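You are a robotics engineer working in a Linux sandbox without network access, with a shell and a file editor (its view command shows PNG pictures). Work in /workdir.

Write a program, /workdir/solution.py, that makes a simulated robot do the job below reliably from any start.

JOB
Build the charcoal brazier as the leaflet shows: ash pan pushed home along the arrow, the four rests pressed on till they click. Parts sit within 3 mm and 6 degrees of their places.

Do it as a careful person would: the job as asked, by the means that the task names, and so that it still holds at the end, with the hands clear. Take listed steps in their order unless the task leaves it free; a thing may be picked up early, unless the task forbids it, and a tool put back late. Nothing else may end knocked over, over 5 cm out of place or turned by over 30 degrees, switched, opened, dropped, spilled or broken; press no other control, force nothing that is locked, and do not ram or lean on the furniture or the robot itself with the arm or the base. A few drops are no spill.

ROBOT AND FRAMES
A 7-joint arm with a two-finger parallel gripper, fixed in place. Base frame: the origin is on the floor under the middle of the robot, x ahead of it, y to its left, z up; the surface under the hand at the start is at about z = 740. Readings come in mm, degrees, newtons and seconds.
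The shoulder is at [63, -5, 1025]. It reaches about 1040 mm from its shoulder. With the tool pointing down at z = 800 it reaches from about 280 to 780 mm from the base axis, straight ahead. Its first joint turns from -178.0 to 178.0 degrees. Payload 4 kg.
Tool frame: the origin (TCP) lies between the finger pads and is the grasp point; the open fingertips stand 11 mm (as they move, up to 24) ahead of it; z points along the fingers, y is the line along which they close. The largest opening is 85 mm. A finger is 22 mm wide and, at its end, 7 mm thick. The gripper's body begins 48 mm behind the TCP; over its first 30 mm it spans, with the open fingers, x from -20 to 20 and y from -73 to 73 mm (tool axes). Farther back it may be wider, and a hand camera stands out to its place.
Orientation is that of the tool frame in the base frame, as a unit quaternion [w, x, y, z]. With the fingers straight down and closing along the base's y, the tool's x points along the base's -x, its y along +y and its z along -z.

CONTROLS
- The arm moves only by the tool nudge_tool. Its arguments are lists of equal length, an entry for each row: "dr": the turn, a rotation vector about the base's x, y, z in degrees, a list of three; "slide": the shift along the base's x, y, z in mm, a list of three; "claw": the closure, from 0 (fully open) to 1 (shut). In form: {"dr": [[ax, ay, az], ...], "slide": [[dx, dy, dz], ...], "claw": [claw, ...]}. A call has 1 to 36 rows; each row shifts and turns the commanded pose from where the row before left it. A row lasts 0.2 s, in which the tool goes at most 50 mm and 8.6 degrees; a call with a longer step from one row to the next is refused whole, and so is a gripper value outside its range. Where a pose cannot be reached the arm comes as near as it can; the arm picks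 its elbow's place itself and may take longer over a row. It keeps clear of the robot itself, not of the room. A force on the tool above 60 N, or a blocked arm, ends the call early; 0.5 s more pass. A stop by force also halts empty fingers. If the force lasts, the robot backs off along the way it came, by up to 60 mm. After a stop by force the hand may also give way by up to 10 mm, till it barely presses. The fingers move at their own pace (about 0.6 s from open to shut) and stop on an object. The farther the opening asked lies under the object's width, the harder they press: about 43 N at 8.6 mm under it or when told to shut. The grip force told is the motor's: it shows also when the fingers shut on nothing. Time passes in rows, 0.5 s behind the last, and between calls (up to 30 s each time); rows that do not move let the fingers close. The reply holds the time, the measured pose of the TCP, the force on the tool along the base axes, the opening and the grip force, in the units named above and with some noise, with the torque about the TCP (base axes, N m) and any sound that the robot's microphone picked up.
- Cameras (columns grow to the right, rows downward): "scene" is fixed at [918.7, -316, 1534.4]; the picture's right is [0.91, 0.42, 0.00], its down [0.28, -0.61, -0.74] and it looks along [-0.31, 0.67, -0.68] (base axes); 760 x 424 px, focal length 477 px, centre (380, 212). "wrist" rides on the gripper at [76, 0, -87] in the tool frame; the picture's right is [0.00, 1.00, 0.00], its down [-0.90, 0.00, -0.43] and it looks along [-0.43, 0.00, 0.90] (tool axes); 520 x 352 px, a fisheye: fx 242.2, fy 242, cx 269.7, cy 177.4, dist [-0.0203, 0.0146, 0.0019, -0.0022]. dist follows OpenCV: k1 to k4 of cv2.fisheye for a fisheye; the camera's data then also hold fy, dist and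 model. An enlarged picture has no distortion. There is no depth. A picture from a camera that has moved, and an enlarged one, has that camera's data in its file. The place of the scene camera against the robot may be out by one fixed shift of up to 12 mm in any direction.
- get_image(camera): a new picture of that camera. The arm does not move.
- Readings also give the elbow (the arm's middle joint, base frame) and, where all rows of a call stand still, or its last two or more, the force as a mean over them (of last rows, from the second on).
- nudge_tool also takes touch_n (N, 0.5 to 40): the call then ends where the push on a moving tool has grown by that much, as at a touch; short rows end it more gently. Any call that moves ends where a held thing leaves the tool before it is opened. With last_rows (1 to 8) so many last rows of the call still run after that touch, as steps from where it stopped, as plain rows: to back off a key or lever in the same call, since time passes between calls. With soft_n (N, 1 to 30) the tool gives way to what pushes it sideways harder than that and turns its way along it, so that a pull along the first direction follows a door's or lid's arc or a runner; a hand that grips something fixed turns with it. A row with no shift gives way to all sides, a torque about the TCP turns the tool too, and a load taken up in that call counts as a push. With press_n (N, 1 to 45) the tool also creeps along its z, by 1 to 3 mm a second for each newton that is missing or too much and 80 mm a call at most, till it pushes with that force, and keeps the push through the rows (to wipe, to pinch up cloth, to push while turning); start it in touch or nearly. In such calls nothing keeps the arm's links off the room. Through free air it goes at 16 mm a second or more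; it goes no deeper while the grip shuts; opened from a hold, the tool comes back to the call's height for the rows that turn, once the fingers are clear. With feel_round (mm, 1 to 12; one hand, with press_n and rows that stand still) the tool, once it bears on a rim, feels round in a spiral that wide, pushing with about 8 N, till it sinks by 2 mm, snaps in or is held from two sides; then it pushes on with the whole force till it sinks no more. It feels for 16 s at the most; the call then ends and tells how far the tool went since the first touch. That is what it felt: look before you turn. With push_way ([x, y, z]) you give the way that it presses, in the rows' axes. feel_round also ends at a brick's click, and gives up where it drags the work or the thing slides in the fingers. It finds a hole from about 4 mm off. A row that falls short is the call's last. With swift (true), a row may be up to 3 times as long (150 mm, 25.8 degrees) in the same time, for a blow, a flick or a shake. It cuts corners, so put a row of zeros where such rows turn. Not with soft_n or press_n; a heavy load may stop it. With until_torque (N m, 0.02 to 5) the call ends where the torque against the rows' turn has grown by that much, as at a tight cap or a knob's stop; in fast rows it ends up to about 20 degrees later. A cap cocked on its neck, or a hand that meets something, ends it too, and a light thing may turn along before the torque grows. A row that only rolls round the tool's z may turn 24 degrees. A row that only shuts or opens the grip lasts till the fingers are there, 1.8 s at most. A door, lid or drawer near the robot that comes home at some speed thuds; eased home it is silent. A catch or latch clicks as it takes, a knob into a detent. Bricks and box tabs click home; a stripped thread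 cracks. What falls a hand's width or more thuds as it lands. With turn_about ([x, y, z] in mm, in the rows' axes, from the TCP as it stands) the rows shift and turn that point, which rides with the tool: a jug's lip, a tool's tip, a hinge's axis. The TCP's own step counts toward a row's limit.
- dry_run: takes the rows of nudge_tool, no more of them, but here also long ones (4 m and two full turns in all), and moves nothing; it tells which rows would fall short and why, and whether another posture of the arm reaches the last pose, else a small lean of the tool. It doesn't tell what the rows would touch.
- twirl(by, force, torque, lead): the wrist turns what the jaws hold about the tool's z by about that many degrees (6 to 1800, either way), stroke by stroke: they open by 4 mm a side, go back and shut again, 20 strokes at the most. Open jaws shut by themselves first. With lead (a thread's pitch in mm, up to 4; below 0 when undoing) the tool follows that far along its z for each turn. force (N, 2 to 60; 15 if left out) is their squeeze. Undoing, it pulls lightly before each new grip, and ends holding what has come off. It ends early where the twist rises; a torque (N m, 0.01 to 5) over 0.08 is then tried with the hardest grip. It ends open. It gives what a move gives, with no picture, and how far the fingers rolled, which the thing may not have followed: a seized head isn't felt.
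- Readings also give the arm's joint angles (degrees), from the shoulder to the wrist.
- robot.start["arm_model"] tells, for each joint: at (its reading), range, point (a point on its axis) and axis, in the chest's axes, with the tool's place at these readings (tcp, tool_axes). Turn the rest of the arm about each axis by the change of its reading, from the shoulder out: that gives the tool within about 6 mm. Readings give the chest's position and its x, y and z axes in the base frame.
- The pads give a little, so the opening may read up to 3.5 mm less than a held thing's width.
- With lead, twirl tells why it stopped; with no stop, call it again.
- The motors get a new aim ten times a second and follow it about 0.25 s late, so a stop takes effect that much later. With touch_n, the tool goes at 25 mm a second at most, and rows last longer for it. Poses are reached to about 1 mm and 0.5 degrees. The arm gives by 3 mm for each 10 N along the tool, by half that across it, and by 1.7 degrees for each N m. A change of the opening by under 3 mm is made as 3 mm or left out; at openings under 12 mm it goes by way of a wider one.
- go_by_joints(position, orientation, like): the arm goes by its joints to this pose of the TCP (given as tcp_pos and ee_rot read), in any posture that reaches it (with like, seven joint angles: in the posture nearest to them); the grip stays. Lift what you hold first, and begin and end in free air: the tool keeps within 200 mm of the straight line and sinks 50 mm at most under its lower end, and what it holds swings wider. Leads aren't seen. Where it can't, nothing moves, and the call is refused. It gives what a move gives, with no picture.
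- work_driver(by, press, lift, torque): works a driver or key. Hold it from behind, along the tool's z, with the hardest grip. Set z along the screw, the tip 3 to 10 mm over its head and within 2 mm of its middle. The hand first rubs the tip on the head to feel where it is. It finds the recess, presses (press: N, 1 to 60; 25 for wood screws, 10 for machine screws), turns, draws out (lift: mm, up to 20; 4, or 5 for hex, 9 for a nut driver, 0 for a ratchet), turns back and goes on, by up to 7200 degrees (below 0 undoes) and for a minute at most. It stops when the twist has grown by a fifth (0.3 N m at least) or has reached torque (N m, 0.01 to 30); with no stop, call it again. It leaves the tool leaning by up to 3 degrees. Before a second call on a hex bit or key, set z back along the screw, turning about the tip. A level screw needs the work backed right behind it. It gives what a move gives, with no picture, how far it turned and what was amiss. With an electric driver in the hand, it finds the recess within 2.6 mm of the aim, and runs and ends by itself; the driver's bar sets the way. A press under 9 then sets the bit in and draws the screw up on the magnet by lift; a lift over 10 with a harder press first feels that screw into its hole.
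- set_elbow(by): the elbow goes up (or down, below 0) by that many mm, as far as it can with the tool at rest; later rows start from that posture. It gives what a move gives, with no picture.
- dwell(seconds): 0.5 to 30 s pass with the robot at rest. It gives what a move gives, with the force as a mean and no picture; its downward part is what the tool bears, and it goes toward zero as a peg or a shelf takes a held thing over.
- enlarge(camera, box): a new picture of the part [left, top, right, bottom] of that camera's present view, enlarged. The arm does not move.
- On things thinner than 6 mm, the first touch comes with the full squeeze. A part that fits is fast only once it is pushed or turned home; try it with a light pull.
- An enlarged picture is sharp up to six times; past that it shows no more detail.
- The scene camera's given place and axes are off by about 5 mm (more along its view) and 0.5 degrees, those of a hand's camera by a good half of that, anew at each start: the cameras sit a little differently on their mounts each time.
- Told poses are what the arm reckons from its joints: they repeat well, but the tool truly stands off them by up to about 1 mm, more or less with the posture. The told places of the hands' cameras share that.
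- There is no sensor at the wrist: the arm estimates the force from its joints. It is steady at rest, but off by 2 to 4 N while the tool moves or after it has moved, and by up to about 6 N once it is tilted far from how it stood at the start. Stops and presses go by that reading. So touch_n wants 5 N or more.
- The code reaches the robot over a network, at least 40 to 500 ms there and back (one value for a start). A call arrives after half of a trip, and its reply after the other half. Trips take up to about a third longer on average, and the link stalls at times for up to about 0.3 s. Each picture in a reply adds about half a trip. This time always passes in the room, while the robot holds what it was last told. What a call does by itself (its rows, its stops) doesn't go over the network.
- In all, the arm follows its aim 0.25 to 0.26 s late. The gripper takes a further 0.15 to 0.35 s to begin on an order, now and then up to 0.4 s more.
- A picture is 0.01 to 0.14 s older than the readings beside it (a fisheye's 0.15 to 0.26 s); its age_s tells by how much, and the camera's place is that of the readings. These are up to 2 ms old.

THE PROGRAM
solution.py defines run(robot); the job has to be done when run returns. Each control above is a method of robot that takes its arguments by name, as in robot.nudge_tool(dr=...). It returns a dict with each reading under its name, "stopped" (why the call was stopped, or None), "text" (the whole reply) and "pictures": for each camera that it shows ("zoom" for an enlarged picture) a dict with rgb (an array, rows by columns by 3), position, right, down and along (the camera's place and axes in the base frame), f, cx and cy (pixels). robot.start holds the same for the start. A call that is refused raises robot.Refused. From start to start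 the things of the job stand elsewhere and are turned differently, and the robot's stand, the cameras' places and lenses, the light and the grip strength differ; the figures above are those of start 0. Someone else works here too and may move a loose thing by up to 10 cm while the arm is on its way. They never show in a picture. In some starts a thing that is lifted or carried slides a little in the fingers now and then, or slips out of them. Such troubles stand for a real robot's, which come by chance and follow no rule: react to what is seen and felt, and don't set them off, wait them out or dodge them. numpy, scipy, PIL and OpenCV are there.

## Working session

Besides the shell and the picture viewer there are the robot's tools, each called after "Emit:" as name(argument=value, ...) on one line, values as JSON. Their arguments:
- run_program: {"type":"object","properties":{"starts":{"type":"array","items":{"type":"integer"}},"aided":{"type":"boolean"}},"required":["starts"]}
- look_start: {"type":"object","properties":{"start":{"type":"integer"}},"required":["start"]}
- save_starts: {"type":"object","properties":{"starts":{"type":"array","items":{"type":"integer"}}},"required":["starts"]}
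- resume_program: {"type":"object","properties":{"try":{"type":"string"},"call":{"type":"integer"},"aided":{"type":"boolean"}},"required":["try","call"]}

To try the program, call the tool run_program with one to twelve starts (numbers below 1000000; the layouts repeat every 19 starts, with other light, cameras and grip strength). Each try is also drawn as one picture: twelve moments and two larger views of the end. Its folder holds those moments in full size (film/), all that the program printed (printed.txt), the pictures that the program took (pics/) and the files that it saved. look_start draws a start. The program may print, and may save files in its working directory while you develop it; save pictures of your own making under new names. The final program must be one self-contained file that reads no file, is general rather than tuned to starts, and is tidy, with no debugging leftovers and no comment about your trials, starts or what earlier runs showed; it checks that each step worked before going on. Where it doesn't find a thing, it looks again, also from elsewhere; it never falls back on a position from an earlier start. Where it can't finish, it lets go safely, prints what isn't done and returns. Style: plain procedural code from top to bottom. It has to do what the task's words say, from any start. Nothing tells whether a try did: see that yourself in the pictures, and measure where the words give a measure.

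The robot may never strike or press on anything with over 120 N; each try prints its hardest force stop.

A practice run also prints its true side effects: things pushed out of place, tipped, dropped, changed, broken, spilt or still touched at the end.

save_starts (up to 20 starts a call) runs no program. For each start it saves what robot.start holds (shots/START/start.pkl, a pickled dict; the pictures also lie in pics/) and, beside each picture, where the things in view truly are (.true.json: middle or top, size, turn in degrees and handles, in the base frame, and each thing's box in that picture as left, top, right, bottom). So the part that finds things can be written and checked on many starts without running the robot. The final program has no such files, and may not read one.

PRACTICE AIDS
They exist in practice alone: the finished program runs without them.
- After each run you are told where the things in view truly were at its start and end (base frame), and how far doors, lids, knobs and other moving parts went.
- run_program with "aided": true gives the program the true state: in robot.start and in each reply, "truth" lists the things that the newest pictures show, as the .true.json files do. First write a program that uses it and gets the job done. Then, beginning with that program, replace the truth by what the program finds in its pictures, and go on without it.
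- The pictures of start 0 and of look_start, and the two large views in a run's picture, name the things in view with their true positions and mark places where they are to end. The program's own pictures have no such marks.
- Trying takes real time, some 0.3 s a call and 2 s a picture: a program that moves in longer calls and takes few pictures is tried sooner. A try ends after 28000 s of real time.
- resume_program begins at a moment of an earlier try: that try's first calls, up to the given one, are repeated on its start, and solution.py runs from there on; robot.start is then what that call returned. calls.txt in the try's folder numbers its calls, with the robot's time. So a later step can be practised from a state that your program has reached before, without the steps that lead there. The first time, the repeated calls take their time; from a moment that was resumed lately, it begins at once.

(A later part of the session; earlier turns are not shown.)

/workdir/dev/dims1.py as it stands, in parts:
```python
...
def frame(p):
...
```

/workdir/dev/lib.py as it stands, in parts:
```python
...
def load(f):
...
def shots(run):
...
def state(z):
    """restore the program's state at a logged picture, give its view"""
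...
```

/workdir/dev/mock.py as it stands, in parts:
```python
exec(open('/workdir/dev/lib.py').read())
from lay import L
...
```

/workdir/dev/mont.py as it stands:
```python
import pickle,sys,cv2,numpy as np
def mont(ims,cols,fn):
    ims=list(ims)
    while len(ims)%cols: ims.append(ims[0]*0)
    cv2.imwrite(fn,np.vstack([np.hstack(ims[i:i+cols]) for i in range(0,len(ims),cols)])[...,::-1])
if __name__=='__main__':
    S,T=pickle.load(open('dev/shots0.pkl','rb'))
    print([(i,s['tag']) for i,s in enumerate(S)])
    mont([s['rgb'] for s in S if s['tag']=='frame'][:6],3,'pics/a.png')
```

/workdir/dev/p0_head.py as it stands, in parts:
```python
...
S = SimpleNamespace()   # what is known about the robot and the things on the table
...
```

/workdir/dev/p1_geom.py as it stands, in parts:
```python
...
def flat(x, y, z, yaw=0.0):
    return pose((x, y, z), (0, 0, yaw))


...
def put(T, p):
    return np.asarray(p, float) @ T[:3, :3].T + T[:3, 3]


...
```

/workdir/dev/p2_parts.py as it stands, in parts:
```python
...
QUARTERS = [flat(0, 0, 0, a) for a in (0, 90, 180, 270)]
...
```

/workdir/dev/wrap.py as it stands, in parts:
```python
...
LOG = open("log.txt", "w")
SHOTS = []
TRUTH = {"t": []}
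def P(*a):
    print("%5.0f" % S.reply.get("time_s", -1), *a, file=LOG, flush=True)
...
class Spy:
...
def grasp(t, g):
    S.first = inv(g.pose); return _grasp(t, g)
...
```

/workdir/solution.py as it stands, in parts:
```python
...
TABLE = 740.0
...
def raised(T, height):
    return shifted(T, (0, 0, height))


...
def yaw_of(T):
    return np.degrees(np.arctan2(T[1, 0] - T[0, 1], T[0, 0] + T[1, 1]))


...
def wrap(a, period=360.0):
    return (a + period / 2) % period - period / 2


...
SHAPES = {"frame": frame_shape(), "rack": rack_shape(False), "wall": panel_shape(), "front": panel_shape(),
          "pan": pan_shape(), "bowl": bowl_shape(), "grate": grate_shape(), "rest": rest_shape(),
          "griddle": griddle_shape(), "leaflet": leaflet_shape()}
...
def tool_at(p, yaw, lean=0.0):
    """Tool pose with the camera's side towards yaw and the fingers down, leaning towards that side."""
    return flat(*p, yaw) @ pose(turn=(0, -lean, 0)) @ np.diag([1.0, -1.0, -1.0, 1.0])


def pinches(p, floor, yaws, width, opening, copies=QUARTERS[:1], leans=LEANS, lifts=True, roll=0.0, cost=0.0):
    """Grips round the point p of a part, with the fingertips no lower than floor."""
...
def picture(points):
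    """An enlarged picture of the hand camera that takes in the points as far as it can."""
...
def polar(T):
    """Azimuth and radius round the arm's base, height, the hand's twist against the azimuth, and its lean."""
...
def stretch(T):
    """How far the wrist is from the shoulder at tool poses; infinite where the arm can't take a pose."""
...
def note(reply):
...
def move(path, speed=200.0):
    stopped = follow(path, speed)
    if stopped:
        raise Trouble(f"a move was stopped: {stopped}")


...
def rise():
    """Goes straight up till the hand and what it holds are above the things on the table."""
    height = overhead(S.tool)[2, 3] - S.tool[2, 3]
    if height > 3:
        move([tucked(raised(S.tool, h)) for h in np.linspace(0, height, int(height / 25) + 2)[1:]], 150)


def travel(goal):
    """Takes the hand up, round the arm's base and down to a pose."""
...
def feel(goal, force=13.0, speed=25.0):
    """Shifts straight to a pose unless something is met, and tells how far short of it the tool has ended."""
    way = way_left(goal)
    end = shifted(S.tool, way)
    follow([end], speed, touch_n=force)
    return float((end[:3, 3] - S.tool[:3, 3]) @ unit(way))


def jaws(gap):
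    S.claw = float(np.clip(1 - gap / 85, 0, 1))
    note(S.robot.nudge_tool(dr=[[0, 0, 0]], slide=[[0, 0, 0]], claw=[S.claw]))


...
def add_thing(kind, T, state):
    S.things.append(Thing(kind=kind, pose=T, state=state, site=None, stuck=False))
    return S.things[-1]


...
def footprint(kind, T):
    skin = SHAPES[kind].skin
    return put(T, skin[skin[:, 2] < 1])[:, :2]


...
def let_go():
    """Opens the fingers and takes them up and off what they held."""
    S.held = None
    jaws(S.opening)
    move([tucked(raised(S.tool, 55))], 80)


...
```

```bash
cd /workdir; cat dev/p7*.py; cat dev/wrap.py dev/lib.py dev/ed.py dev/lg.sh dev/mk.sh
```

```text
# ---------------------------------------------------------------- taking, holding and letting go

def grasp(thing, grip):
    """Closes the fingers on a thing. Tells whether it has: it may have been moved since it was seen."""
    jaws(grip.opening)
    travel(raised(thing.pose @ grip.pose, 50))
    before = thing.pose
    view = picture(put(thing.pose, 1.3 * SHAPES["rack" if thing.state == "racked" else thing.kind].bounds))
    if thing.state == "loose" and not spot(thing, [view], surroundings(thing, 30)):
        seek(thing)
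        return False
    if thing.state != "loose" and not confirm(thing, view):
        raise Trouble(f"the {thing.kind} is not where it was left")
    distance, angle = apart(before, thing.pose)
    if distance > 10 or angle > 8:
        return False
    goal = thing.pose @ grip.pose
    aim(raised(goal, 40))
    if feel(goal) > 3:
        raise Trouble(f"the fingers met something beside the {thing.kind}")
    jaws(0)
    if not grip.width - min(3.5, 0.6 * grip.width) < S.gap < grip.width + 3:
        raise Trouble(f"the fingers have not closed on the {thing.kind}")
    S.held, S.width, S.opening = thing, S.gap, grip.opening
    S.grip = S.taken = inv(grip.pose)
    return True


def gauge(view=None):
    """Measures how the held part sits in the fingers. A panel is seen edge on, so its pitch doesn't show."""
    m, T = SHAPES[S.held.kind], S.tool @ S.taken
    view = view or picture(put(T, m.bounds))
    pitch = 0.15 if S.held.kind in ("wall", "front") else 1
    slight, far = (1.5, 0.7, 1.5, 1, 2 * pitch, 1), (5, 1, 6, 3, 9 * pitch ** 2, 3)
    results = [fit(m, T, [view], spread, axes=S.tool) for spread in (slight, far)]
    slid = results[1][1] > results[0][1] + 0.1
    T, share = results[slid]
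    if share < max(0.3, LEAST_SHARE[S.held.kind]):
        raise Trouble(f"the {S.held.kind} has slid too far in the fingers")
    S.grip = inv(S.tool) @ T
    S.taken = S.grip if slid else S.taken


def let_go():
    """Opens the fingers and takes them up and off what they held."""
    S.held = None
    jaws(S.opening)
    move([tucked(raised(S.tool, 55))], 80)


def set_down(goal):
    """Lowers the held thing to a pose on the table or in the rack, and lets go of it."""
    thing = S.held
    travel(raised(goal, 30) @ inv(S.grip))
    if feel(raised(goal, -1) @ inv(S.grip)) > 12:
        raise Trouble(f"something is under the {thing.kind}")
    set_pose(thing, goal)
    thing.state = "loose" if thing.state == "astray" else thing.state
    let_go()


def shift(thing, plan):
    """Moves a thing to another place on the table, once the plan's way is free."""
    if make_room(plan) or not grasp(thing, plan.grip):
        return
    if plan.grip.lifts:
        move([raised(S.tool, 30)], 60)
        gauge()
        set_down(plan.way[0])
    else:
        stopped = follow([P @ plan.grip.pose for P in plan.way[::-1]], 25, touch_n=28)
        set_pose(thing, flat(*(S.tool @ S.grip)[:2, 3], TABLE, yaw_of(S.tool @ S.grip)))
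        let_go()
        seek(thing)
        if stopped:
            raise Trouble(f"the {thing.kind} does not slide")


def make_room(plan):
    """Sets aside a thing that is in the way of a plan. Tells whether there was one."""
    if not plan.blockers:
        return False
    thing = plan.blockers[0]
    sweep = plan.sweep + [(SHAPES["pan"], [S.frame.pose @ P for P in PAN_WAY])] * (len(plan.sweep) == 2)
    review(thing.pose[:3, 3], thing)
    aside = plan_elsewhere(thing, lambda T: not any(touching(SHAPES[thing.kind], T, m, P, 38) for m, poses in sweep for P in poses))
    if aside.blockers:
        raise Trouble(f"the {thing.kind} can't be set aside")
    shift(thing, aside)
    return True


# ---------------------------------------------------------------- putting parts on the frame

def lookout(top):
    """A tool pose near top from which the brazier shows well past the held part."""
    m = brazier()
    points = put(S.frame.pose, m.points[::4])
    options = []
    for d in [np.zeros(3)] + [r * heading(a) for r in (90, 170) for a in range(0, 360, 45)]:
        T = tucked(shifted(top, d))
        shown = share_in_view(points, T, [(m, S.frame.pose), (SHAPES[S.held.kind], T @ S.grip)])
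        options.append((min(shown, 0.25) - np.linalg.norm(d) / 2500, T))
    return max(options, key=lambda option: option[0])[1]


def measure_frame():
    view = picture(put(S.frame.pose, brazier().bounds))
    if not confirm(S.frame, view):
        seek(S.frame)
        raise Trouble("the frame was not where it had been")


def line_up(place):
    """Brings the held part over a place on the frame, measuring both. Gives the tool's pose with the part there."""
    travel(lookout(overhead(S.frame.pose @ place @ inv(S.grip))))
    measure_frame()
    travel(overhead(S.frame.pose @ place @ inv(S.grip)))
    gauge()
    goal = S.frame.pose @ place @ inv(S.grip)
    entry = raised(goal, max(25, 136 - place[2, 3]))
    if strain([entry, goal]) == np.inf or in_the_way(hand_shape(round(S.gap)), [entry, goal], others(), 0):
        raise Trouble(f"the {S.held.kind} sits badly in the fingers")
    aim(entry)
    return goal


def lower_in(site):
    """Lowers a panel, the bowl, the grate or the griddle into its place. Tells whether it went all the way."""
    goal = line_up(site)
    return feel(raised(goal, -3)) < 7


def find_pin(site):
    """Measures the held rest and its pin in one picture. Gives the tool's pose with the rest on the pin."""
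    goal = S.frame.pose @ site @ inv(S.grip)
    travel(tucked(overhead(shifted(goal, -30 * heading(bearing(goal[:3, 0]))))))
    pin = raised(S.frame.pose @ site, -site[2, 3])
    view = picture(np.vstack([put(S.tool @ S.grip, SHAPES["rest"].bounds), put(pin, 1.05 * PIN.bounds)]))
    gauge(view)
    steps = np.arange(-3, 4, 1.5)
    results = [fit(PIN, shifted(pin, d), [view], (0.7, 0.7, 0, 0, 0, 0), blinds=[(SHAPES["rest"], S.tool @ S.grip)])
               for d in box(steps, steps, (0,))]
    seen, share = max(results, key=lambda result: result[1] - 0.03 * apart(pin, result[0])[0])
    return raised(seen if share > 0.5 else pin, site[2, 3]) @ inv(S.grip)


def press_on(site):
    """Presses a rest on its pin. Tells whether it clicked, or else holds against a light pull."""
    travel(lookout(overhead(S.frame.pose @ site @ inv(S.grip))))
    measure_frame()
    goal = find_pin(site)
    aim(raised(goal, 30))
    if feel(raised(goal, 17)) > 5:
        return False
    still = [[0, 0, 0]] * 5
    note(S.robot.nudge_tool(dr=still, slide=still, claw=[S.claw] * 5, press_n=36, push_way=[0, 0, -1], feel_round=4))
    if "snap" in str(S.reply.get("heard")):
        return True
    return way_left(goal)[2] > -3 and feel(raised(S.tool, 5), 10) > 3


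def slide_in(site):
    """Slides the pan through the front till the fingers are near it. Tells whether it got so far."""
    if feel(line_up(PAN_WAY[0])) > 3:
        raise Trouble("something is in the pan's way")
    gauge()
    first, last = (S.frame.pose @ P @ inv(S.grip) for P in (PAN_WAY[0], PAN_WAY[-1]))
    aim(first)
    if feel(last, 9) > 4:
        move([first], 60)
        return False
    feel(raised(last, -4))
    return True


def push_home(pan, site):
    """Pushes the pan by its knob along the arrow."""
    push = next((P for P in PUSHES if push_fits(P, S.frame.pose, others(pan))), None)
    if push is None:
        raise Trouble("the pan's knob can't be reached")
    out = (inv(S.frame.pose) @ pan.pose)[1, 3] - site[1, 3]
    start, end = (S.frame.pose @ site @ flat(0, y, 0) @ push for y in (out - 9, 3))
    jaws(0)
    travel(raised(start, 40))
    if feel(start) > 3:
        raise Trouble("something is behind the pan's knob")
    feel(end, 10)
    move([S.tool @ inv(push) @ flat(0, -12, 0) @ push], 40)
    pan.pose = S.frame.pose @ site


def sits(part, site):
    """Looks at a part that was put on the frame, and tells whether it is at its site."""
    view = look_from_above(put(S.frame.pose, (0, -95, 0) if part.kind == "pan" else 0.5 * site[:3, 3]), 150, 330)
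    if not confirm(S.frame, view):
        seek(S.frame)
        raise Trouble("the frame has moved")
    spread = (2, 2, 1.5, 1, 1, 2 * bool(PERIOD[part.kind]))
    T, share = fit(SHAPES[part.kind], part.pose, [view], spread, blinds=blinds(part))
    if share > 0.35:
        part.pose = T
    distance, angle = apart(S.frame.pose @ site, T)
    return share > 0.35 and distance < 3 and angle < 5


def fetch(kind, site):
    """Takes the handiest part of a kind. Gives its site, or None if something else had to be done first."""
    sites = alike(kind, site)
    ways = [way_to(kind, s, S.frame.pose) for s in sites]

    def effort(part, T):
        plan = best_plan(part, T, ways)
        return plan.cost if plan else np.inf

    def handy(T):
        plan = best_plan(part, shifted(T, 10 * heading(bearing(T[:3, 3] - SHOULDER))), ways)
        return plan and not plan.blockers

    part = min((t for t in S.things if t.kind == kind and t.state != "built"),
               key=lambda t: (t.state != "astray", effort(t, t.pose)))
    if kind == "pan":
        review(put(S.frame.pose, PAN_WAY[0][:3, 3]))
    if part.state == "loose":
        review(part.pose[:3, 3], part)
    plan = best_plan(part, part.pose, ways)
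    if not plan:
        shift(part, plan_elsewhere(part, handy))
    elif not make_room(plan) and grasp(part, plan.grip):
        move([raised(S.tool, 30)], 60)
        gauge()
        return next(s for s, way in zip(sites, ways) if way is plan.way)
    return None


def install(kind, site):
    """One attempt at a step of the leaflet, or at what has to come first. Tells whether the step is done."""
    if not built() and not workable(S.frame.pose):
        review(S.frame.pose[:3, 3], S.frame)
        shift(S.frame, plan_frame())
        return False
    part = next((t for t in S.things if t.kind == "pan" == kind and t.state == "astray"), None)
    if not part:
        site = fetch(kind, site)
        if site is None:
            return False
        seat = {"pan": slide_in, "rest": press_on}.get(kind, lower_in)
        if not any(seat(site) for _ in range(3)):
            raise Trouble(f"the {kind} does not go into its place")
        part = S.held
        part.pose, part.state = S.tool @ S.grip if kind == "pan" else S.frame.pose @ site, "astray"
        let_go()
    if kind == "pan":
        push_home(part, site)
    if sits(part, site):
        part.state, part.site, part.pose = "built", site, S.frame.pose @ site
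    return part.state == "built"


def recover():
    """Puts back what is held, and takes the open hand up."""
    if S.held:
        set_down(S.held.pose)
    elif S.gap < S.opening - 4:
        jaws(S.opening)
    rise()


def persist(step, *arguments):
    """Repeats a step till it is done, recovering from trouble on the way."""
    troubles = []
    for _ in range(18):
        try:
            if troubles and troubles[-1]:
                recover()
            if step(*arguments):
                return
            troubles.append(None)
        except (Trouble, S.robot.Refused) as trouble:
            print("Trying again:", trouble)
            troubles.append(trouble)
            if sum(map(bool, troubles)) == 8:
                raise
    raise Trouble("it did not work out")


def run(robot):
    S.robot, S.claw, S.opening = robot, 1.0, 30
    S.things, S.frame, S.rack, S.held = [], None, None, None
    note(robot.start)
    S.lens = robot.start["pictures"]["wrist"]
    S.home, S.mount = S.tool, mount_of(S.lens, S.tool)
    try:
        take_stock()
        for kind, site in STEPS:
            persist(install, kind, site)
        print("The brazier is built.")
    except (Trouble, robot.Refused) as trouble:
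        print(f"Stopped: {trouble}. Not done:", ", ".join(kind for kind, _ in STEPS[len(built()):]))
    try:
        recover()
    except (Trouble, robot.Refused) as trouble:
        print("The hand could not be taken clear:", trouble)


# ================================================================ DEV WRAPPER
import pickle, time, traceback
np.set_printoptions(precision=1, suppress=True, linewidth=200)
LOG = open("log.txt", "w")
SHOTS = []
TRUTH = {"t": []}
def P(*a):
    print("%5.0f" % S.reply.get("time_s", -1), *a, file=LOG, flush=True)
def true_pose(t):
    """nearest truth entry -> error of bbox centre in base axes, yaw error, tilt"""
    return None
def terr(kind, T):
    b = put(T, SHAPES[kind].skin); c = put(T, (0, 0, 0)) ; mid = put(T, (SHAPES[kind].low + SHAPES[kind].high) / 2)
    ts = [a for a in TRUTH["t"] if a["name"].split()[-1] == kind]
    if not ts: return "-"
    a = min(ts, key=lambda a: np.linalg.norm(np.subtract(a["centre"], mid)))
    return "err %s yaw %.1f truetilt %s esttilt %.1f" % (mid - a["centre"], wrap(yaw_of(T) - a["yaw"], PERIOD[kind] or 1e-3), a.get("tilt"), tilt_of(T))
class Spy:
    def __init__(s, r): s.r = r; s.Refused = r.Refused; s.start = r.start; s.n = 0
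    def __getattr__(s, name):
        def call(**k):
            s.n += 1
            r = getattr(s.r, name)(**k)
            if name == "enlarge":
                TRUTH["t"] = r.get("truth") or []
                z = dict(r["pictures"]["zoom"], tool=S.tool, gap=S.gap, mount=S.mount, truth=TRUTH["t"], grip=getattr(S, "grip", None), held=S.held and S.held.kind,
                         things=[(t.kind, t.state, t.pose, t.site) for t in S.things], call=s.n)
                z["rgb"] = cv2.imencode(".png", z["rgb"])[1]
                SHOTS.append(z)
            elif name == "nudge_tool":
                if r["stopped"] or r.get("heard") or "touch_n" in k or "press_n" in k or VERBOSE:
                    P("    #%d" % s.n, "rows", len(k["dr"]), "tcp", np.array(r["tcp_pos"]), "F", np.array(r["contact_force"]), "gap", r["finger_gap"], "touch", k.get("touch_n"), (r["stopped"] or "")[:60], r.get("heard") or "")
            return r
        return call
VERBOSE = False
def _trace(name, after=None, before=None):
    f = globals()[name]
    def g(*a, **k):
        if before: P(name, before(*a, **k))
        try:
            r = f(*a, **k)
        except Trouble as e:
            if not getattr(e, "seen", 0): P("!!", name, "#%d" % S.robot.n, e); e.seen = 1
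            raise
        if after: P("  " + name, after(r, *a, **k))
        return r
    globals()[name] = g
_fit = fit
def fit(m, T, views, spread, axes=None, blinds=(), trim=None):
    r = _fit(m, T, views, spread, axes, blinds, trim); S.shares = (getattr(S, "shares", []) + [round(r[1], 2)])[-25:]; S.lastfit = r[0]; return r
def sh(): 
    s, S.shares = getattr(S, "shares", []), []
    return "pic%d share %s" % (len(SHOTS) - 1, s[-3:] if len(s) < 25 else max(s))
def six(D): return np.r_[D[:3, 3], turn_of(D)]
_trace("take_stock", lambda r: "\n" + "\n".join("        %s %s %s" % (t.kind, polar(t.pose)[:2], terr(t.kind, t.pose)) for t in S.things) + " mount %s" % six(inv(mount_of(S.lens, S.home)) @ S.mount))
_trace("install", before=lambda k, s: "======== %s #%d" % (k, S.robot.n))
_trace("confirm", lambda r, t, v: "%s %s %s %s" % (t.kind, r, sh(), terr(t.kind, t.pose)))
_trace("spot", lambda r, t, v, a: "%s %s %s %s" % (t.kind, r, sh(), terr(t.kind, t.pose)))
_trace("grasp", lambda r, t, g: "%s %s gap %.1f lean %d j7 %.0f" % (t.kind, r, S.gap, g.lean, S.reply["joint angles"][6]))
_trace("shift", before=lambda t, p: "%s lifts=%s %.0fmm %.0fdeg blockers %s" % (t.kind, p.grip.lifts, *apart(t.pose, p.way[0]), [b.kind for b in p.blockers]))
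_gauge = gauge
def true_grip():
    """true pose of the held thing's middle in the tool's axes against the pose as taken"""
    k = S.held.kind; m = SHAPES[k]; mid = (m.low + m.high) / 2; T = S.tool @ S.first
    ts = [a for a in TRUTH["t"] if a["name"].split()[-1] == k]
    if not ts: return ""
    a = min(ts, key=lambda a: np.linalg.norm(np.subtract(a["centre"], put(T, mid))))
    return "TRUEoff %s" % ((a["centre"] - put(T, mid)) @ S.tool[:3, :3])
def gauge(view=None):
    try: _gauge(view)
    finally: P("  gauge", sh(), "moved", six(S.grip @ inv(S.first)), terr(S.held.kind, S.tool @ S.grip), true_grip())
_grasp = grasp
def grasp(t, g):
    S.first = inv(g.pose); return _grasp(t, g)
_trace("find_pin", lambda r, site: "%s off %s" % (sh(), (r @ S.grip - S.frame.pose @ site)[:2, 3]))
_trace("feel", lambda r, *a, **k: "short %.1f" % r)
_trace("sits", lambda r, part, site: "%s %s off %s | %s" % (r, sh(), six(inv(S.frame.pose @ site) @ S.lastfit), terr(part.kind, S.lastfit)))
for _n in ("seek", "recover", "push_home", "line_up", "set_down"): _trace(_n, before=lambda *a: "#%d" % S.robot.n)
for _n in ("move", "calibrate", "plan_elsewhere", "plan_frame"): _trace(_n)
_run = run
def run(robot):
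    S.reply = robot.start
    try:
        _run(Spy(robot))
    except Exception:
        traceback.print_exc(); traceback.print_exc(file=LOG)
    finally:
        P("END"); pickle.dump(SHOTS, open("shots.pkl", "wb"))
import pickle,glob,sys,time,json
src=''.join(open(f).read() for f in sorted(glob.glob('/workdir/dev/p[0-9]_*.py')))
exec(compile(src,'SRC','exec'))
sys.path.insert(0,'/workdir/dev')
from mont import mont
np.set_printoptions(precision=2,suppress=True,linewidth=200)
FINGER_SOLIDS=9
SURVEYS=sorted(glob.glob('/workdir/runs/01[12]_start*/survey.pkl'),key=lambda f:int(f.split('start')[1].split('/')[0]))
def load(f):
    n=int(f.split('start')[1].split('/')[0]); shots=pickle.load(open(f,'rb')); S.mount=mount_of(shots[0],shots[0]['tool']); V=[]; truth=[]
    for z in shots:
        S.tool=z['tool']; S.gap=z['gap']; v=view_of(z); v.rgb=z['rgb']; V.append(v)
        for t in z['truth']:
            if not any(np.linalg.norm(np.subtract(t['centre'],u['centre']))<5 for u in truth): truth.append(t)
    T={}
    for t in truth: T.setdefault(t['name'].split()[-1],[]).append(flat(*t['centre'][:2],740,t['yaw']))
    p=np.mean([t[:3,3] for t in T['front']+T['wall']],0); T['rack']=[flat(*p,yaw_of(T['front'][0]))]
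    return n,V,T
def draw(m,T,v,blinds=(),im=None):
    im=v.rgb.copy() if im is None else im
    P,pull,prof=edge_profiles(m,T,v,blinds,3)
    if len(P):
        o,w=nearest_edges(prof)
        for q,oo,ww in zip(project(v,P)[0],o,w): cv2.circle(im,tuple((q*16).astype(int)),12,(0,255,0) if ww>.3 and abs(oo)<1 else (255,0,255),-1,cv2.LINE_AA,4)
    return im
def err(P,G,k): 
    D=inv(G)@P; return np.r_[P[:3,3]-G[:3,3],wrap(yaw_of(D),PERIOD[k] or 1e-3)]
def shots(run):
    Z=pickle.load(open(glob.glob('/workdir/runs/%s/shots.pkl'%run)[0],'rb'))
    if 'mount' not in Z[0]:
        S.mount=mount_of(Z[0],Z[0]['tool'])
        for z in Z: z['mount']=S.mount
        V=[state(z) for z in Z[5:8]]; T=Z[8]['things'][0][2]
        T,_=fit(SHAPES['frame'],T,V,(3,3,0,0,0,2),trim=(3.5,3.5,3.5,.3,.3,.3)); T,sh=fit(SHAPES['frame'],T,V,(1,1,0,0,0,.5),trim=(1,1,1,.2,.2,.2))
        print('recal',run,T[:2,3],sh,S.mount[:3,3])
        for z in Z: z['mount']=S.mount
    return Z
def state(z):
    """restore the program's state at a logged picture, give its view"""
    z=dict(z,rgb=cv2.imdecode(z['rgb'],1)); S.tool,S.gap,S.mount,S.grip=z['tool'],z['gap'],z['mount'],z['grip']; S.things=[]; S.held=S.frame=S.rack=None
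    for k,st,T,site in z['things']:
        t=add_thing(k,T,st); t.site=site
        if k=='frame': S.frame=t
        if k=='rack': S.rack=t
    if z['held']: S.held=min((t for t in S.things if t.kind==z['held'] and t.state!='built'),key=lambda t:np.linalg.norm((t.pose-S.tool@S.grip)[:2,3]))
    v=view_of(z); v.rgb=z['rgb']; v.truth=z['truth']; return v
_s=pickle.load(open('/workdir/shots/0/start.pkl','rb')); S.clicked=False; S.held=None; note(_s); S.lens=_s['pictures']['wrist']
def tru(v,kind,near):
    return min((a for a in v.truth if a['name'].split()[-1]==kind),key=lambda a:np.linalg.norm(np.subtract(a['centre'],near[:3])))
def crop(im,v,p,half,K):
    u=project(v,np.array(p,float))[0]; h=half*v.f/project(v,np.array(p,float))[1]; s=K/(2*h)
    return cv2.warpAffine(im,np.array([[s,0,K/2-s*u[0]],[0,s,K/2-s*u[1]]]),(K,K),flags=cv2.INTER_CUBIC),(lambda q:(q-u)*s+K/2)
def overlay(m,T,v,half,K=520,blinds=(),c=None):
    im,f=crop(v.rgb,v,put(T,m.points.mean(0) if c is None else c),half,K); P,pull,prof=edge_profiles(m,T,v,blinds,3)
    if len(P):
        o,w=nearest_edges(prof)
        for q,oo,ww in zip(f(project(v,P)[0]),o,w): cv2.circle(im,tuple((q*16).astype(int)),20,(0,255,0) if ww>.3 and abs(oo)<1 else (255,0,255),-1,cv2.LINE_AA,4)
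    return im
def sub(p,a,b):
    import glob
    p=glob.glob('/workdir/dev/p%s_*.py'%p)[0]; s=open(p).read(); assert s.count(a)>=1,(p,a); open(p,'w').write(s.replace(a,b))
def fn(p,name,text):
    """replace top-level function"""
    import glob,re
    p=glob.glob('/workdir/dev/p%s_*.py'%p)[0]; s=open(p).read()
    m=re.search(r'^def %s\(.*?(?=^\S|\Z)'%name,s[:],re.S|re.M); a=s.index('def %s('%name) if s.startswith('def %s('%name) else s.index('\ndef %s('%name)+1
    m=re.compile(r'\n\n\n(?=\S)|\n*\Z').search(s,a); b=m.start()
    open(p,'w').write(s[:a]+text.strip('\n')+s[b:] if text else s[:a]+s[m.end():])
#!/bin/sh
# compact log: lg.sh RUN [from] [to]
sed -n "${2:-1},${3:-9999}p" /workdir/runs/$1/log.txt | grep -v "^        " | sed 's/truetilt/tt/; s/esttilt/et/; s/share //; s/  */ /g; s/\[ /[/g; s/ \]/]/g; s/stopped in row/STOP/; s/: the force on the tool changed.*as/ touch/' | cut -c1-170
#!/bin/sh
# mk.sh [dev]
cd /workdir; cat dev/p[0-9]_*.py > solution.py
[ "$1" = dev ] && cat dev/wrap.py >> solution.py
python -c "import ast;ast.parse(open('solution.py').read())"
```

```bash
cd /workdir; ls runs | tail -12; grep -n "======== rest" runs/018_start44/log.txt; dev/lg.sh 018_start44 | awk '$1>=625 && $1<=720' | head -60
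```

```text
014_start8
015_start40
015_start42
016_start40
016_start42
017_start40
018_start38
018_start39
018_start41
018_start43
018_start44
018_start45
157:  524 install ======== rest #270
173:  576 install ======== rest #299
189:  628 install ======== rest #328
206:  692 install ======== rest #358
210:  697 install ======== rest #362
214:  702 install ======== rest #366
218:  706 install ======== rest #370
222:  710 install ======== rest #374
226:  714 install ======== rest #378
230:  719 install ======== rest #382
234:  723 install ======== rest #386
 628 confirm frame True pic66 [0.78] err [-0.4 0.8 -2.] yaw 0.1 tt 0 et 0.0
 628 sits True pic66 [0.86] off [0.8 -0.5 -0.1 -0.2 -0.2 0.] | err [-0.3 -0.2 -2.3] yaw -0.0 tt 0 et 0.3
 628 install ======== rest #328
 633 confirm rest True pic67 [0.63] err [0.4 1.1 -1.3] yaw 0.0 tt 0 et 0.0
 641 spot rest True pic68 [0.86, 0.87] err [-0.8 -0.9 -1.2] yaw 0.0 tt 0 et 0.0
 643 #338 rows 9 tcp [143.4 578.9 766.9] F [-0.4 2.7 0.5] gap 44.5 touch 13.0 
 645 feel short 0.2
 647 grasp rest True gap 25.9 lean 0 j7 -30
 650 gauge pic69 [0.78, 0.79] moved [-0.5 0.1 -0.2 0. -0.2 -0.1] err [-0.1 -0.4 -1.7] yaw -0.0 tt 0 et 0.2 TRUEoff [-0.2 0. -1.9]
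 658 confirm frame True pic70 [0.69] err [-0.4 0.9 -2.] yaw -0.0 tt 0 et 0.0
 662 gauge pic71 [0.8, 0.79] moved [-0.4 0.1 -0.3 -0.1 -0.4 -0.] err [-0.1 -0.5 -1.5] yaw -0.0 tt 0 et 0.1 TRUEoff [-0. -0.1 -1.8]
 662 find_pin pic71 0.78 off [0.6 -1.1]
 665 #351 rows 3 tcp [449.4 342.1 896.] F [-1.7 1.9 -0.3] gap 25.9 touch 13.0 
 666 feel short 0.5
 666 #352 rows 5 tcp [446.8 336.7 880.1] F [-0.3 10. 7.7] gap 25.9 touch None 
 685 #353 rows 1 tcp [446.8 336.7 880.3] F [1.7 11.8 -0.3] gap 25.9 touch 10 
 686 feel short 4.8
 692 confirm frame True pic72 [0.65] err [-1.2 0.5 -2.] yaw -0.3 tt 0 et 0.0
 692 sits False pic72 [0.31] off [0.7 7.6 0.1 -0.6 -0.2 -1.8] | err [0. 9.6 -3.2] yaw -0.0 tt 0 et 0.7
 692 install ======== rest #358
 697 confirm rest False pic73 [0.51] err [1.1 6.5 -3.2] yaw -0.0 tt 0 et 0.0
 697 !! grasp #362 the rest is not where it was left
 697 recover #362
 697 install ======== rest #362
 702 confirm rest False pic74 [0.44] err [1.1 6.5 -3.2] yaw -0.0 tt 0 et 0.0
 702 !! grasp #366 the rest is not where it was left
 702 recover #366
 702 install ======== rest #366
 706 confirm rest False pic75 [0.48] err [1.1 6.5 -3.2] yaw -0.0 tt 0 et 0.0
 706 !! grasp #370 the rest is not where it was left
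 706 recover #370
 706 install ======== rest #370
 710 confirm rest False pic76 [0.32] err [1.1 6.5 -3.2] yaw -0.0 tt 0 et 0.0
 710 !! grasp #374 the rest is not where it was left
 710 recover #374
 710 install ======== rest #374
 714 confirm rest False pic77 [0.33] err [1.1 6.5 -3.2] yaw -0.0 tt 0 et 0.0
 714 !! grasp #378 the rest is not where it was left
 714 recover #378
 714 install ======== rest #378
 719 confirm rest False pic78 [0.3] err [1.1 6.5 -3.2] yaw -0.0 tt 0 et 0.0
 719 !! grasp #382 the rest is not where it was left
 719 recover #382
 719 install ======== rest #382
```

```bash
cd /workdir; export OMP_NUM_THREADS=1; cat > /tmp/a.py <<'E'
exec(open('/workdir/dev/lib.py').read())
Z=shots('018_start44')
ims=[]
for i in (71,72,73):
    v=state(Z[i]); ims.append(v.rgb)
    print(i,[ (a['name'],a['centre'],a.get('tilt')) for a in v.truth if 'rest' in a['name']])
    print(put(S.frame.pose,[(R@flat(75,75,112))[:3,3] for R in QUARTERS]))
cv2.imwrite('/tmp/a.png',np.hstack([cv2.resize(i,(520,520)) for i in ims])[...,::-1])
E
python /tmp/a.py; sed -n '350,356p' runs/018_start44/calls.txt | cut -c1-400
```

```text
71 [('griddle rest', [535.0, 466.0, 868.0], 0), ('griddle rest', [307.0, 772.0, 755.0], 0), ('griddle rest', [431.0, 319.0, 915.0], 0), ('griddle rest', [658.0, 380.0, 868.0], 0)]
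[[657.08 380.26 852.  ]
 [534.24 466.35 852.  ]
 [448.15 343.52 852.  ]
 [570.98 257.43 852.  ]]
72 [('griddle rest', [529.0, 463.0, 868.0], 0), ('griddle rest', [307.0, 772.0, 755.0], 0), ('griddle rest', [447.0, 337.0, 869.0], 0), ('griddle rest', [655.0, 381.0, 868.0], 0)]
[[657.08 380.26 852.  ]
 [534.24 466.35 852.  ]
 [448.15 343.52 852.  ]
 [570.98 257.43 852.  ]]
73 [('griddle rest', [529.0, 463.0, 868.0], 0), ('griddle rest', [307.0, 772.0, 755.0], 0), ('griddle rest', [447.0, 337.0, 869.0], 0), ('griddle rest', [655.0, 381.0, 868.0], 0)]
[[653.66 382.1  852.  ]
 [528.22 464.36 852.  ]
 [445.97 338.92 852.  ]
 [571.4  256.67 852.  ]]
350 664.9 s nudge_tool
351 666.4 s nudge_tool
352 684.7 s nudge_tool
353 685.8 s nudge_tool
354 687.7 s nudge_tool
355 689.8 s nudge_tool
356 691.1 s nudge_tool
```

View /tmp/a.png

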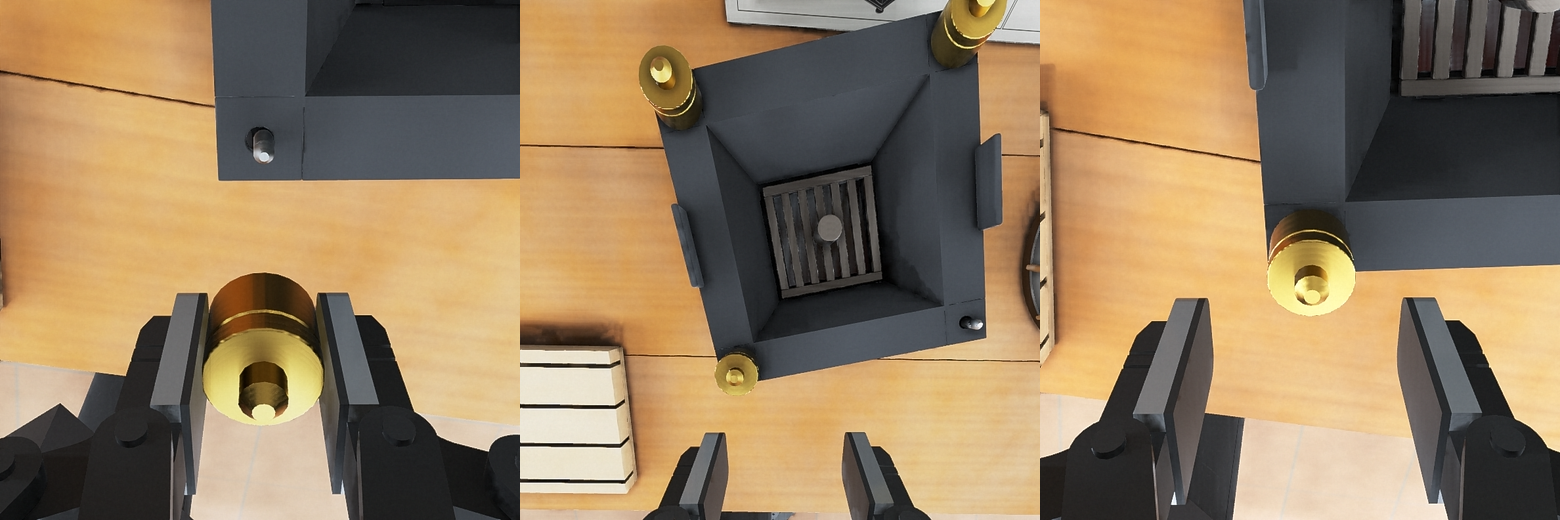

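```bash
cd /workdir; for d in runs/01[3-8]_*; do n=$(grep -c "grasp .* True" $d/log.txt); echo "== $d grasps $n"; grep -B3 "left the fingers\|slid too far" $d/log.txt | cut -c1-190 | grep -v "^--" ; done | head -120
```

```text
== runs/013_start4 grasps 18
 1066   gauge pic143 share [0.74, 0.74] moved [-0.7  1.5  0.5 -0.4  0.1  0. ] err [ 1.6 -1.7 -2.9] yaw 0.0 truetilt 0 esttilt 0.2
 1066 line_up #700
 1066     #701 rows 7 tcp [361.  300.9 918.7] F [ 1.2 -2.2  0.1] gap 0.0 touch None stopped in row 7: the held thing left the tool; the commanded pose is now the measured one thud
 1069 !! move #701 the rest has left the fingers
== runs/013_start8 grasps 15
  221   feel short -0.3
  223   grasp rest True gap 25.6 lean 0 j7 -20
  224   gauge pic37 share [0.12, 0.27] moved [0. 0. 0. 0. 0. 0.] err [ 2.6 -1.5 -1.7] yaw -0.0 truetilt 0 esttilt 0.0
  224 !! shift #146 the rest has slid too far in the fingers
  610   feel short 0.5
  612   grasp rest True gap 25.0 lean 0 j7 -22
  612     #435 rows 3 tcp [117.6 542.3 797.2] F [ 0.4 -1.8 -0.8] gap 0.0 touch None stopped in row 3: the held thing left the tool; the commanded pose is now the measured one 
  614 !! move #435 the rest has left the fingers
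  692   gauge pic105 share [0.61, 0.74] moved [-4.5 -0.9  2.5  0.   1.6  1.2] err [-1.4 -0.1 -3.9] yaw -0.0 truetilt 0 esttilt 1.4
  692 line_up #497
  692     #498 rows 7 tcp [114.6 544.6 876.8] F [ 1.  -0.9 -0.7] gap 0.0 touch None stopped in row 5: the held thing left the tool; the commanded pose is now the measured one 
  694 !! move #498 the rest has left the fingers
== runs/014_start8 grasps 0
== runs/015_start40 grasps 10
== runs/015_start42 grasps 16
  447   feel short -0.1
  448   grasp grate True gap 16.1 lean 0 j7 14
  451   gauge pic58 share [0.26, 0.19] moved [0. 0. 0. 0. 0. 0.] err [ 4.   1.1 30.4] yaw 0.5 truetilt 0 esttilt 0.3 TRUEoff [-3.9  1.  30.4]
  451 !! install #293 the grate has slid too far in the fingers
  451 recover #293
  451 set_down #293
  451     #294 rows 7 tcp [552.3  85.3 805.6] F [-0.4  0.4  0.1] gap 0.0 touch None stopped in row 1: the held thing left the tool; the commande 
  452 !! move #294 the grate has left the fingers
== runs/016_start40 grasps 15
== runs/016_start42 grasps 20
  257     #159 rows 9 tcp [475.3 212.7 772.5] F [0.4 0.  0.6] gap 22.0 touch 13.0  
  260   feel short 0.5
  261   grasp pan True gap 2.8 lean 8 j7 38
  263 !! move #161 the pan has left the fingers
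  508   grasp rest True gap 25.1 lean 12 j7 50
  510   gauge pic65 share [0.9, 0.9] moved [ 0.2  0.4  0.1 -0.2 -0.2 -0.1] err [-0.2 -1.  -0.8] yaw 0.0 truetilt 0 esttilt 0.1 TRUEoff [ 1.3  0.1 -0.5]
  510     #334 rows 7 tcp [360.2 297.7 918.6] F [-0.8  0.5 -1.2] gap 0.0 touch None stopped in row 7: the held thing left the tool; the commande thud
  513 !! move #334 the rest has left the fingers
  570   grasp rest True gap 25.1 lean 0 j7 -20
  572   gauge pic74 share [0.87, 0.84] moved [-0.4  0.4  0.2 -0.2 -0.4 -0.1] err [ 0.7 -1.5 -1.9] yaw -0.0 truetilt 0 esttilt 0.2 TRUEoff [ 0.6 -0.9 -1.7]
  572     #380 rows 7 tcp [ 72.2 660.  874.8] F [0.1 0.7 0.5] gap 0.0 touch None stopped in row 5: the held thing left the tool; the commande 
  574 !! move #380 the rest has left the fingers
  660   grasp rest True gap 25.7 lean 0 j7 44
  663   gauge pic86 share [0.84, 0.85] moved [ 0.   0.5 -0.6  0.2 -0.4  0.1] err [-0.8 -0.4 -0.7] yaw 0.0 truetilt 0 esttilt 0.3 TRUEoff [ 0.8  0.5 -1.3]
  666     #447 rows 16 tcp [555.7 431.5 925.1] F [-0.3  0.1 -0.5] gap 0.0 touch None stopped in row 13: the held thing left the tool; the command 
  669 !! move #447 the rest has left the fingers
  927   grasp rest True gap 25.1 lean 12 j7 -25
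  929   gauge pic122 share [0.32, 0.39] moved [-0.3 -0.4 -1.6  0.1 -2.5  0.1] err [-3.  -5.5  1.3] yaw 0.0 truetilt 90 esttilt 2.3 TRUEoff [ 4.9 -0.5  1. ]
  932     #641 rows 14 tcp [351.4 524.7 927.3] F [-0.9  0.8 -0.4] gap 0.0 touch None stopped in row 8: the held thing left the tool; the commande thud
  934 !! move #641 the rest has left the fingers
== runs/017_start40 grasps 
== runs/018_start38 grasps 6
  208   grasp frame True gap 19.9 lean 0 j7 -53
  208     #67 rows 16 tcp [526.9 327.3 847.9] F [-3.7 -3.1 -1.4] gap 25.7 touch 28  
  212     #68 rows 16 tcp [570.4 332.2 849.9] F [-2.6 -0.9 -0.9] gap 0.0 touch 28 stopped in row 10: the held thing left the tool; the command 
  215 !! shift #68 the frame has left the fingers
  252   feel short -0.2
  254   grasp frame True gap 19.9 lean 0 j7 -15
  254     #82 rows 12 tcp [576.1 322.6 847.9] F [-2.  -3.1 -0.9] gap 0.0 touch 28 stopped in row 12: the held thing left the tool; the command 
  257 !! shift #82 the frame has left the fingers
  338   feel short 0.1
  339   grasp frame True gap 19.9 lean 0 j7 -4
  339     #128 rows 15 tcp [636.9 331.4 850.5] F [-1.8 -2.8  0.1] gap 0.0 touch 28 stopped in row 15: the held thing left the tool; the command 
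  343 !! shift #128 the frame has left the fingers
== runs/018_start39 grasps 21
  590   feel short -0.3
  591   grasp griddle True gap 6.1 lean 12 j7 14
  594   gauge pic80 share [0.22, 0.29] moved [ 0. -0. -0.  0. -0. -0.] err [12.3  1.1 14.2] yaw 7.3 truetilt 9 esttilt 0.3 TRUEoff [-14.3  -5.4  11. ]
  594 !! install #396 the griddle has slid too far in the fingers
  620   feel short -1.3
  621   grasp griddle True gap 6.1 lean 12 j7 10
  623   gauge pic83 share [0.26, 0.3] moved [ 0. -0. -0.  0. -0. -0.] err [14.3 -0.3 14.9] yaw 7.5 truetilt 9 esttilt 0.3 TRUEoff [-16.   -6.7  11.1]
  623 !! install #417 the griddle has slid too far in the fingers
  649   feel short 0.1
  650   grasp griddle True gap 6.1 lean 12 j7 3
  653   gauge pic86 share [0.18, 0.25] moved [ 0. -0. -0.  0. -0. -0.] err [12.6 -1.9 14.2] yaw 7.2 truetilt 9 esttilt 0.3 TRUEoff [-14.5  -6.1  10.9]
  653 !! install #439 the griddle has slid too far in the fingers
  677   feel short -0.4
  679   grasp griddle True gap 6.1 lean 12 j7 -3
  681   gauge pic89 share [0.22, 0.29] moved [ 0. -0. -0.  0. -0. -0.] err [10.4 -3.6 14.6] yaw 7.3 truetilt 9 esttilt 0.2 TRUEoff [-12.5  -6.4  11.6]
  681 !! install #460 the griddle has slid too far in the fingers
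  705   feel short -0.1
  706   grasp griddle True gap 6.1 lean 12 j7 -7
  709   gauge pic92 share [0.18, 0.29] moved [ 0. -0. -0.  0. -0. -0.] err [12.2 -3.  14.1] yaw 7.5 truetilt 9 esttilt 0.2 TRUEoff [-14.5  -5.4  10.9]
  709 !! install #481 the griddle has slid too far in the fingers
  744   feel short 0.1
  745   grasp griddle True gap 6.1 lean 12 j7 -13
  747   gauge pic97 share [0.21, 0.28] moved [ 0. -0. -0.  0. -0. -0.] err [10.4 -5.  14.8] yaw 6.8 truetilt 9 esttilt 0.4 TRUEoff [-13.3  -6.3  11.6]
  747 !! install #511 the griddle has slid too far in the fingers
  772   feel short -1.0
  773   grasp griddle True gap 6.1 lean 12 j7 -16
  775   gauge pic100 share [0.17, 0.25] moved [ 0. -0. -0.  0. -0. -0.] err [10.1 -5.1 13.4] yaw 6.5 truetilt 9 esttilt 0.4 TRUEoff [-12.9  -5.8  10.3]
  775 !! install #532 the griddle has slid too far in the fingers
  800   feel short 0.5
  801   grasp griddle True gap 6.1 lean 0 j7 -17
  804   gauge pic103 share [0.18, 0.23] moved [ 0. -0.  0. -0. -0.  0.] err [-14.7  -4.   14.6] yaw -9.2 truetilt 9 esttilt 0.3 TRUEoff [14.2 -7.1 14.1]
  804 !! install #553 the griddle has slid too far in the fingers
== runs/018_start41 grasps 15
== runs/018_start43 grasps 17
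  589   gauge pic81 share [0.82, 0.85] moved [ 0.6 -0.1  0.7 -0.2 -0.4  0.1] err [ 0.2  0.2 -1.1] yaw -0.0 truetilt 0 esttilt 0.3 TRUEoff [ 0.4  0.2 -0.4]
  595   confirm frame True pic82 share [0.67] err [-0.2  2.7 -2. ] yaw 0.0 truetilt 0 esttilt 0.0
  598   gauge pic83 share [0.21, 0.22] moved [ 0.6 -0.1  0.7 -0.2 -0.4  0.1] err [-2.6  3.   8.8] yaw 0.0 truetilt 1 esttilt 0.3 TRUEoff [4.3 0.4 9.6]
  598 !! find_pin #409 the rest has slid too far in the fingers
  668   feel short -0.6
  670   grasp griddle True gap 6.1 lean 0 j7 -11
  670     #456 rows 3 tcp [ 559.7 -400.3  808.8] F [-0.1 -0.4  2.8] gap 0.0 touch None stopped in row 3: the held thing left the tool; the commande 
  671 !! move #456 the griddle has left the fingers
== runs/018_start44 grasps 12
== runs/018_start45 grasps 7grep: runs/017_start40/log.txt: No such file or directory
grep: runs/017_start40/log.txt: No such file or directory
```

```bash
cd /workdir; export OMP_NUM_THREADS=1; dev/lg.sh 018_start39 | awk '$1>=570 && $1<=600'; cat > /tmp/a.py <<'E'
exec(open('/workdir/dev/lib.py').read())
Z=shots('018_start39')
ims=[]
for i in (78,79,80):
    v=state(Z[i]); ims.append(v.rgb); print(Z[i]['call'],S.gap)
cv2.imwrite('/tmp/a.png',np.hstack([cv2.resize(i,(520,520)) for i in ims])[...,::-1])
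E
python /tmp/a.py; ls dev
```

```text
 574 confirm frame True pic77 [0.77] err [-0.3 0.1 -2.] yaw 0.4 tt 0 et 0.0
 574 sits True pic77 [0.75] off [-0.1 0.1 0.5 -0.2 -0.3 -0.] | err [-0.1 0.4 -1.8] yaw -0.0 tt 0 et 0.3
 574 install ======== griddle #382
 578 confirm griddle True pic78 [0.68] err [-0.7 0.2 -0.4] yaw -0.7 tt 0 et 0.0
 586 spot griddle True pic79 [0.83, 0.83] err [-0.4 0.6 -0.4] yaw -0.5 tt 0 et 0.0
 588 #392 rows 9 tcp [753.5 223. 780.] F [-0.1 -0.6 0.7] gap 26.2 touch 13.0 
 590 feel short -0.3
 591 grasp griddle True gap 6.1 lean 12 j7 14
 594 gauge pic80 [0.22, 0.29] moved [0. -0. -0. 0. -0. -0.] err [12.3 1.1 14.2] yaw 7.3 tt 9 et 0.3 TRUEoff [-14.3 -5.4 11.]
 594 !! install #396 the griddle has slid too far in the fingers
 594 recover #396
 594 set_down #396
 600 #400 rows 7 tcp [753.9 223.2 789.5] F [-1.1 -1.2 -1.] gap 6.5 touch 13.0 STOP 7 touch much a 
385 44.5
390 26.2
396 7.2
P.pkl
dims1.py
dims2.py
dims3.py
ed.py
exp1.py
exp1b.py
exp2b.py
exp3b.py
explib.py
fitdims.py
grip.pkl
grip.py
lay.py
leaf.py
lg.sh
lib.py
mk.sh
mock.py
mont.py
old_geom.py
old_motion.py
p0_head.py
p1_geom.py
p2_parts.py
p3_vision.py
p4_motion.py
p5_look.py
p6_plan.py
p7_job.py
shots0.pkl
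shots8.pkl
stock_0.pkl
stock_1.pkl
stock_10.pkl
stock_11.pkl
stock_12.pkl
stock_13.pkl
stock_14.pkl
stock_15.pkl
stock_2.pkl
stock_3.pkl
stock_4.pkl
stock_5.pkl
stock_7.pkl
stock_9.pkl
t_cal.py
t_dbg.py
t_pan.py
t_red.py
t_rests.py
t_search.py
t_stock.py
t_work.py
tri.py
trims.pkl
wrap.py
```

View /tmp/a.png

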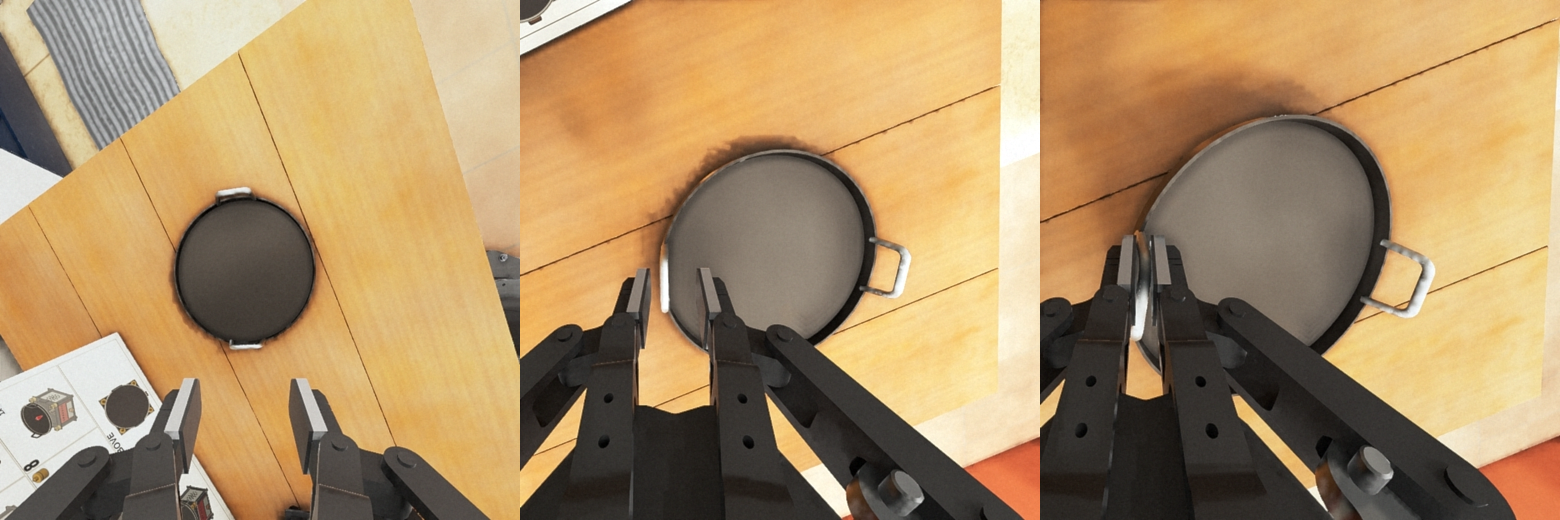

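```bash
cd /workdir
cat > dev/resume.py <<'E'

# ---- resume helper: state from a logged picture
import glob
def restore(robot, run, i):
    z = pickle.load(open(glob.glob('/workdir/runs/%s/shots.pkl' % run)[0], 'rb'))[i]
    S.robot, S.opening = robot, 30
    S.things, S.frame, S.rack, S.held = [], None, None, None
    note(robot.dwell(seconds=0.5)); S.claw = 1 - S.gap / 85
    S.lens = robot.get_image(camera="wrist")["pictures"]["wrist"]
    S.mount = z['mount']
    for k, st, T, site in z['things']:
        t = add_thing(k, T, st); t.site = site
        if k == 'frame': S.frame = t
        if k == 'rack': S.rack = t
    S.table = ConvexHull(np.vstack([footprint(t.kind, t.pose) for t in S.things] + [[(100, -400), (100, 750), (850, 750), (850, -400)]])).equations
def run(robot):
    S.reply = robot.start
    try:
        experiment(Spy(robot))
    except Exception:
        traceback.print_exc(); traceback.print_exc(file=LOG)
    finally:
        P("END"); pickle.dump(SHOTS, open("shots.pkl", "wb"))
E
cat > dev/exp4.py <<'E'
def experiment(robot):
    restore(robot, '018_start39', 79)
    g = next(t for t in S.things if t.kind == 'griddle')
    R = QUARTERS[::2][int(np.linalg.norm(put(g.pose, (-95, 0, 0))[:2]) < np.linalg.norm(put(g.pose, (95, 0, 0))[:2]))]
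    yaw = min((90, 270), key=lambda y: abs(polar(g.pose @ R @ tool_at((95, 0, 0), y))[3]))
    def truth():
        picture(put(g.pose, SHAPES['griddle'].bounds))
        a = [a for a in TRUTH['t'] if a['name'].endswith('griddle')][0]
        return a
    jaws(0)
    T = g.pose @ R @ tool_at((60, 0, 24), yaw)
    travel(raised(T, 20)); feel(raised(T, -2), 6, 8); note(robot.dwell(seconds=0.5))
    print('plate top', S.tool[2, 3] - 24 - TABLE, S.reply['contact_force'])
    move([raised(S.tool, 60)])
    for name, p, floor, roll, lean in (("centre", (96.5, 0, 20), 5.5, 2.5, 0), ("y29", (94.7, 29, 20), 5.5, 6, 0), ("y22", (94.9, 22, 20), 5.5, 4, 0), ("y14", (96, 14, 20), 5.5, 3, 0), ("centre12", (96.5, 0, 20), 5.5, 2.5, 12), ("centre24", (96.5, 0, 20), 5.5, 2.5, 24)):
        grips = pinches(p, floor, (yaw,), 6, 24, [R], (lean, -lean), roll=roll)
        grip = min(grips, key=lambda q: stretch(g.pose @ q.pose))
        try:
            while not grasp(g, grip): pass
            gap0, f0 = S.gap, S.reply['gripper_force']
            move([raised(S.tool, 30)], 60)
            move([raised(S.tool, 60)], 150)
            a = truth()
            mid = put(S.tool @ S.grip, (SHAPES['griddle'].low + SHAPES['griddle'].high) / 2)
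            print(name, 'gap', gap0, S.gap, 'force', f0, S.reply['gripper_force'], 'tilt', a['tilt'], 'yaw', round(wrap(a['yaw'] - yaw_of(g.pose), 180), 1), 'off', a['centre'] - mid)
            feel(raised(S.tool, -91)); let_go()
        except Trouble as e:
            print(name, e); S.held = None; jaws(24); rise()
E
cat dev/p[0-9]_*.py dev/wrap.py dev/resume.py dev/exp4.py > solution.py
```

```text
(no output)
```

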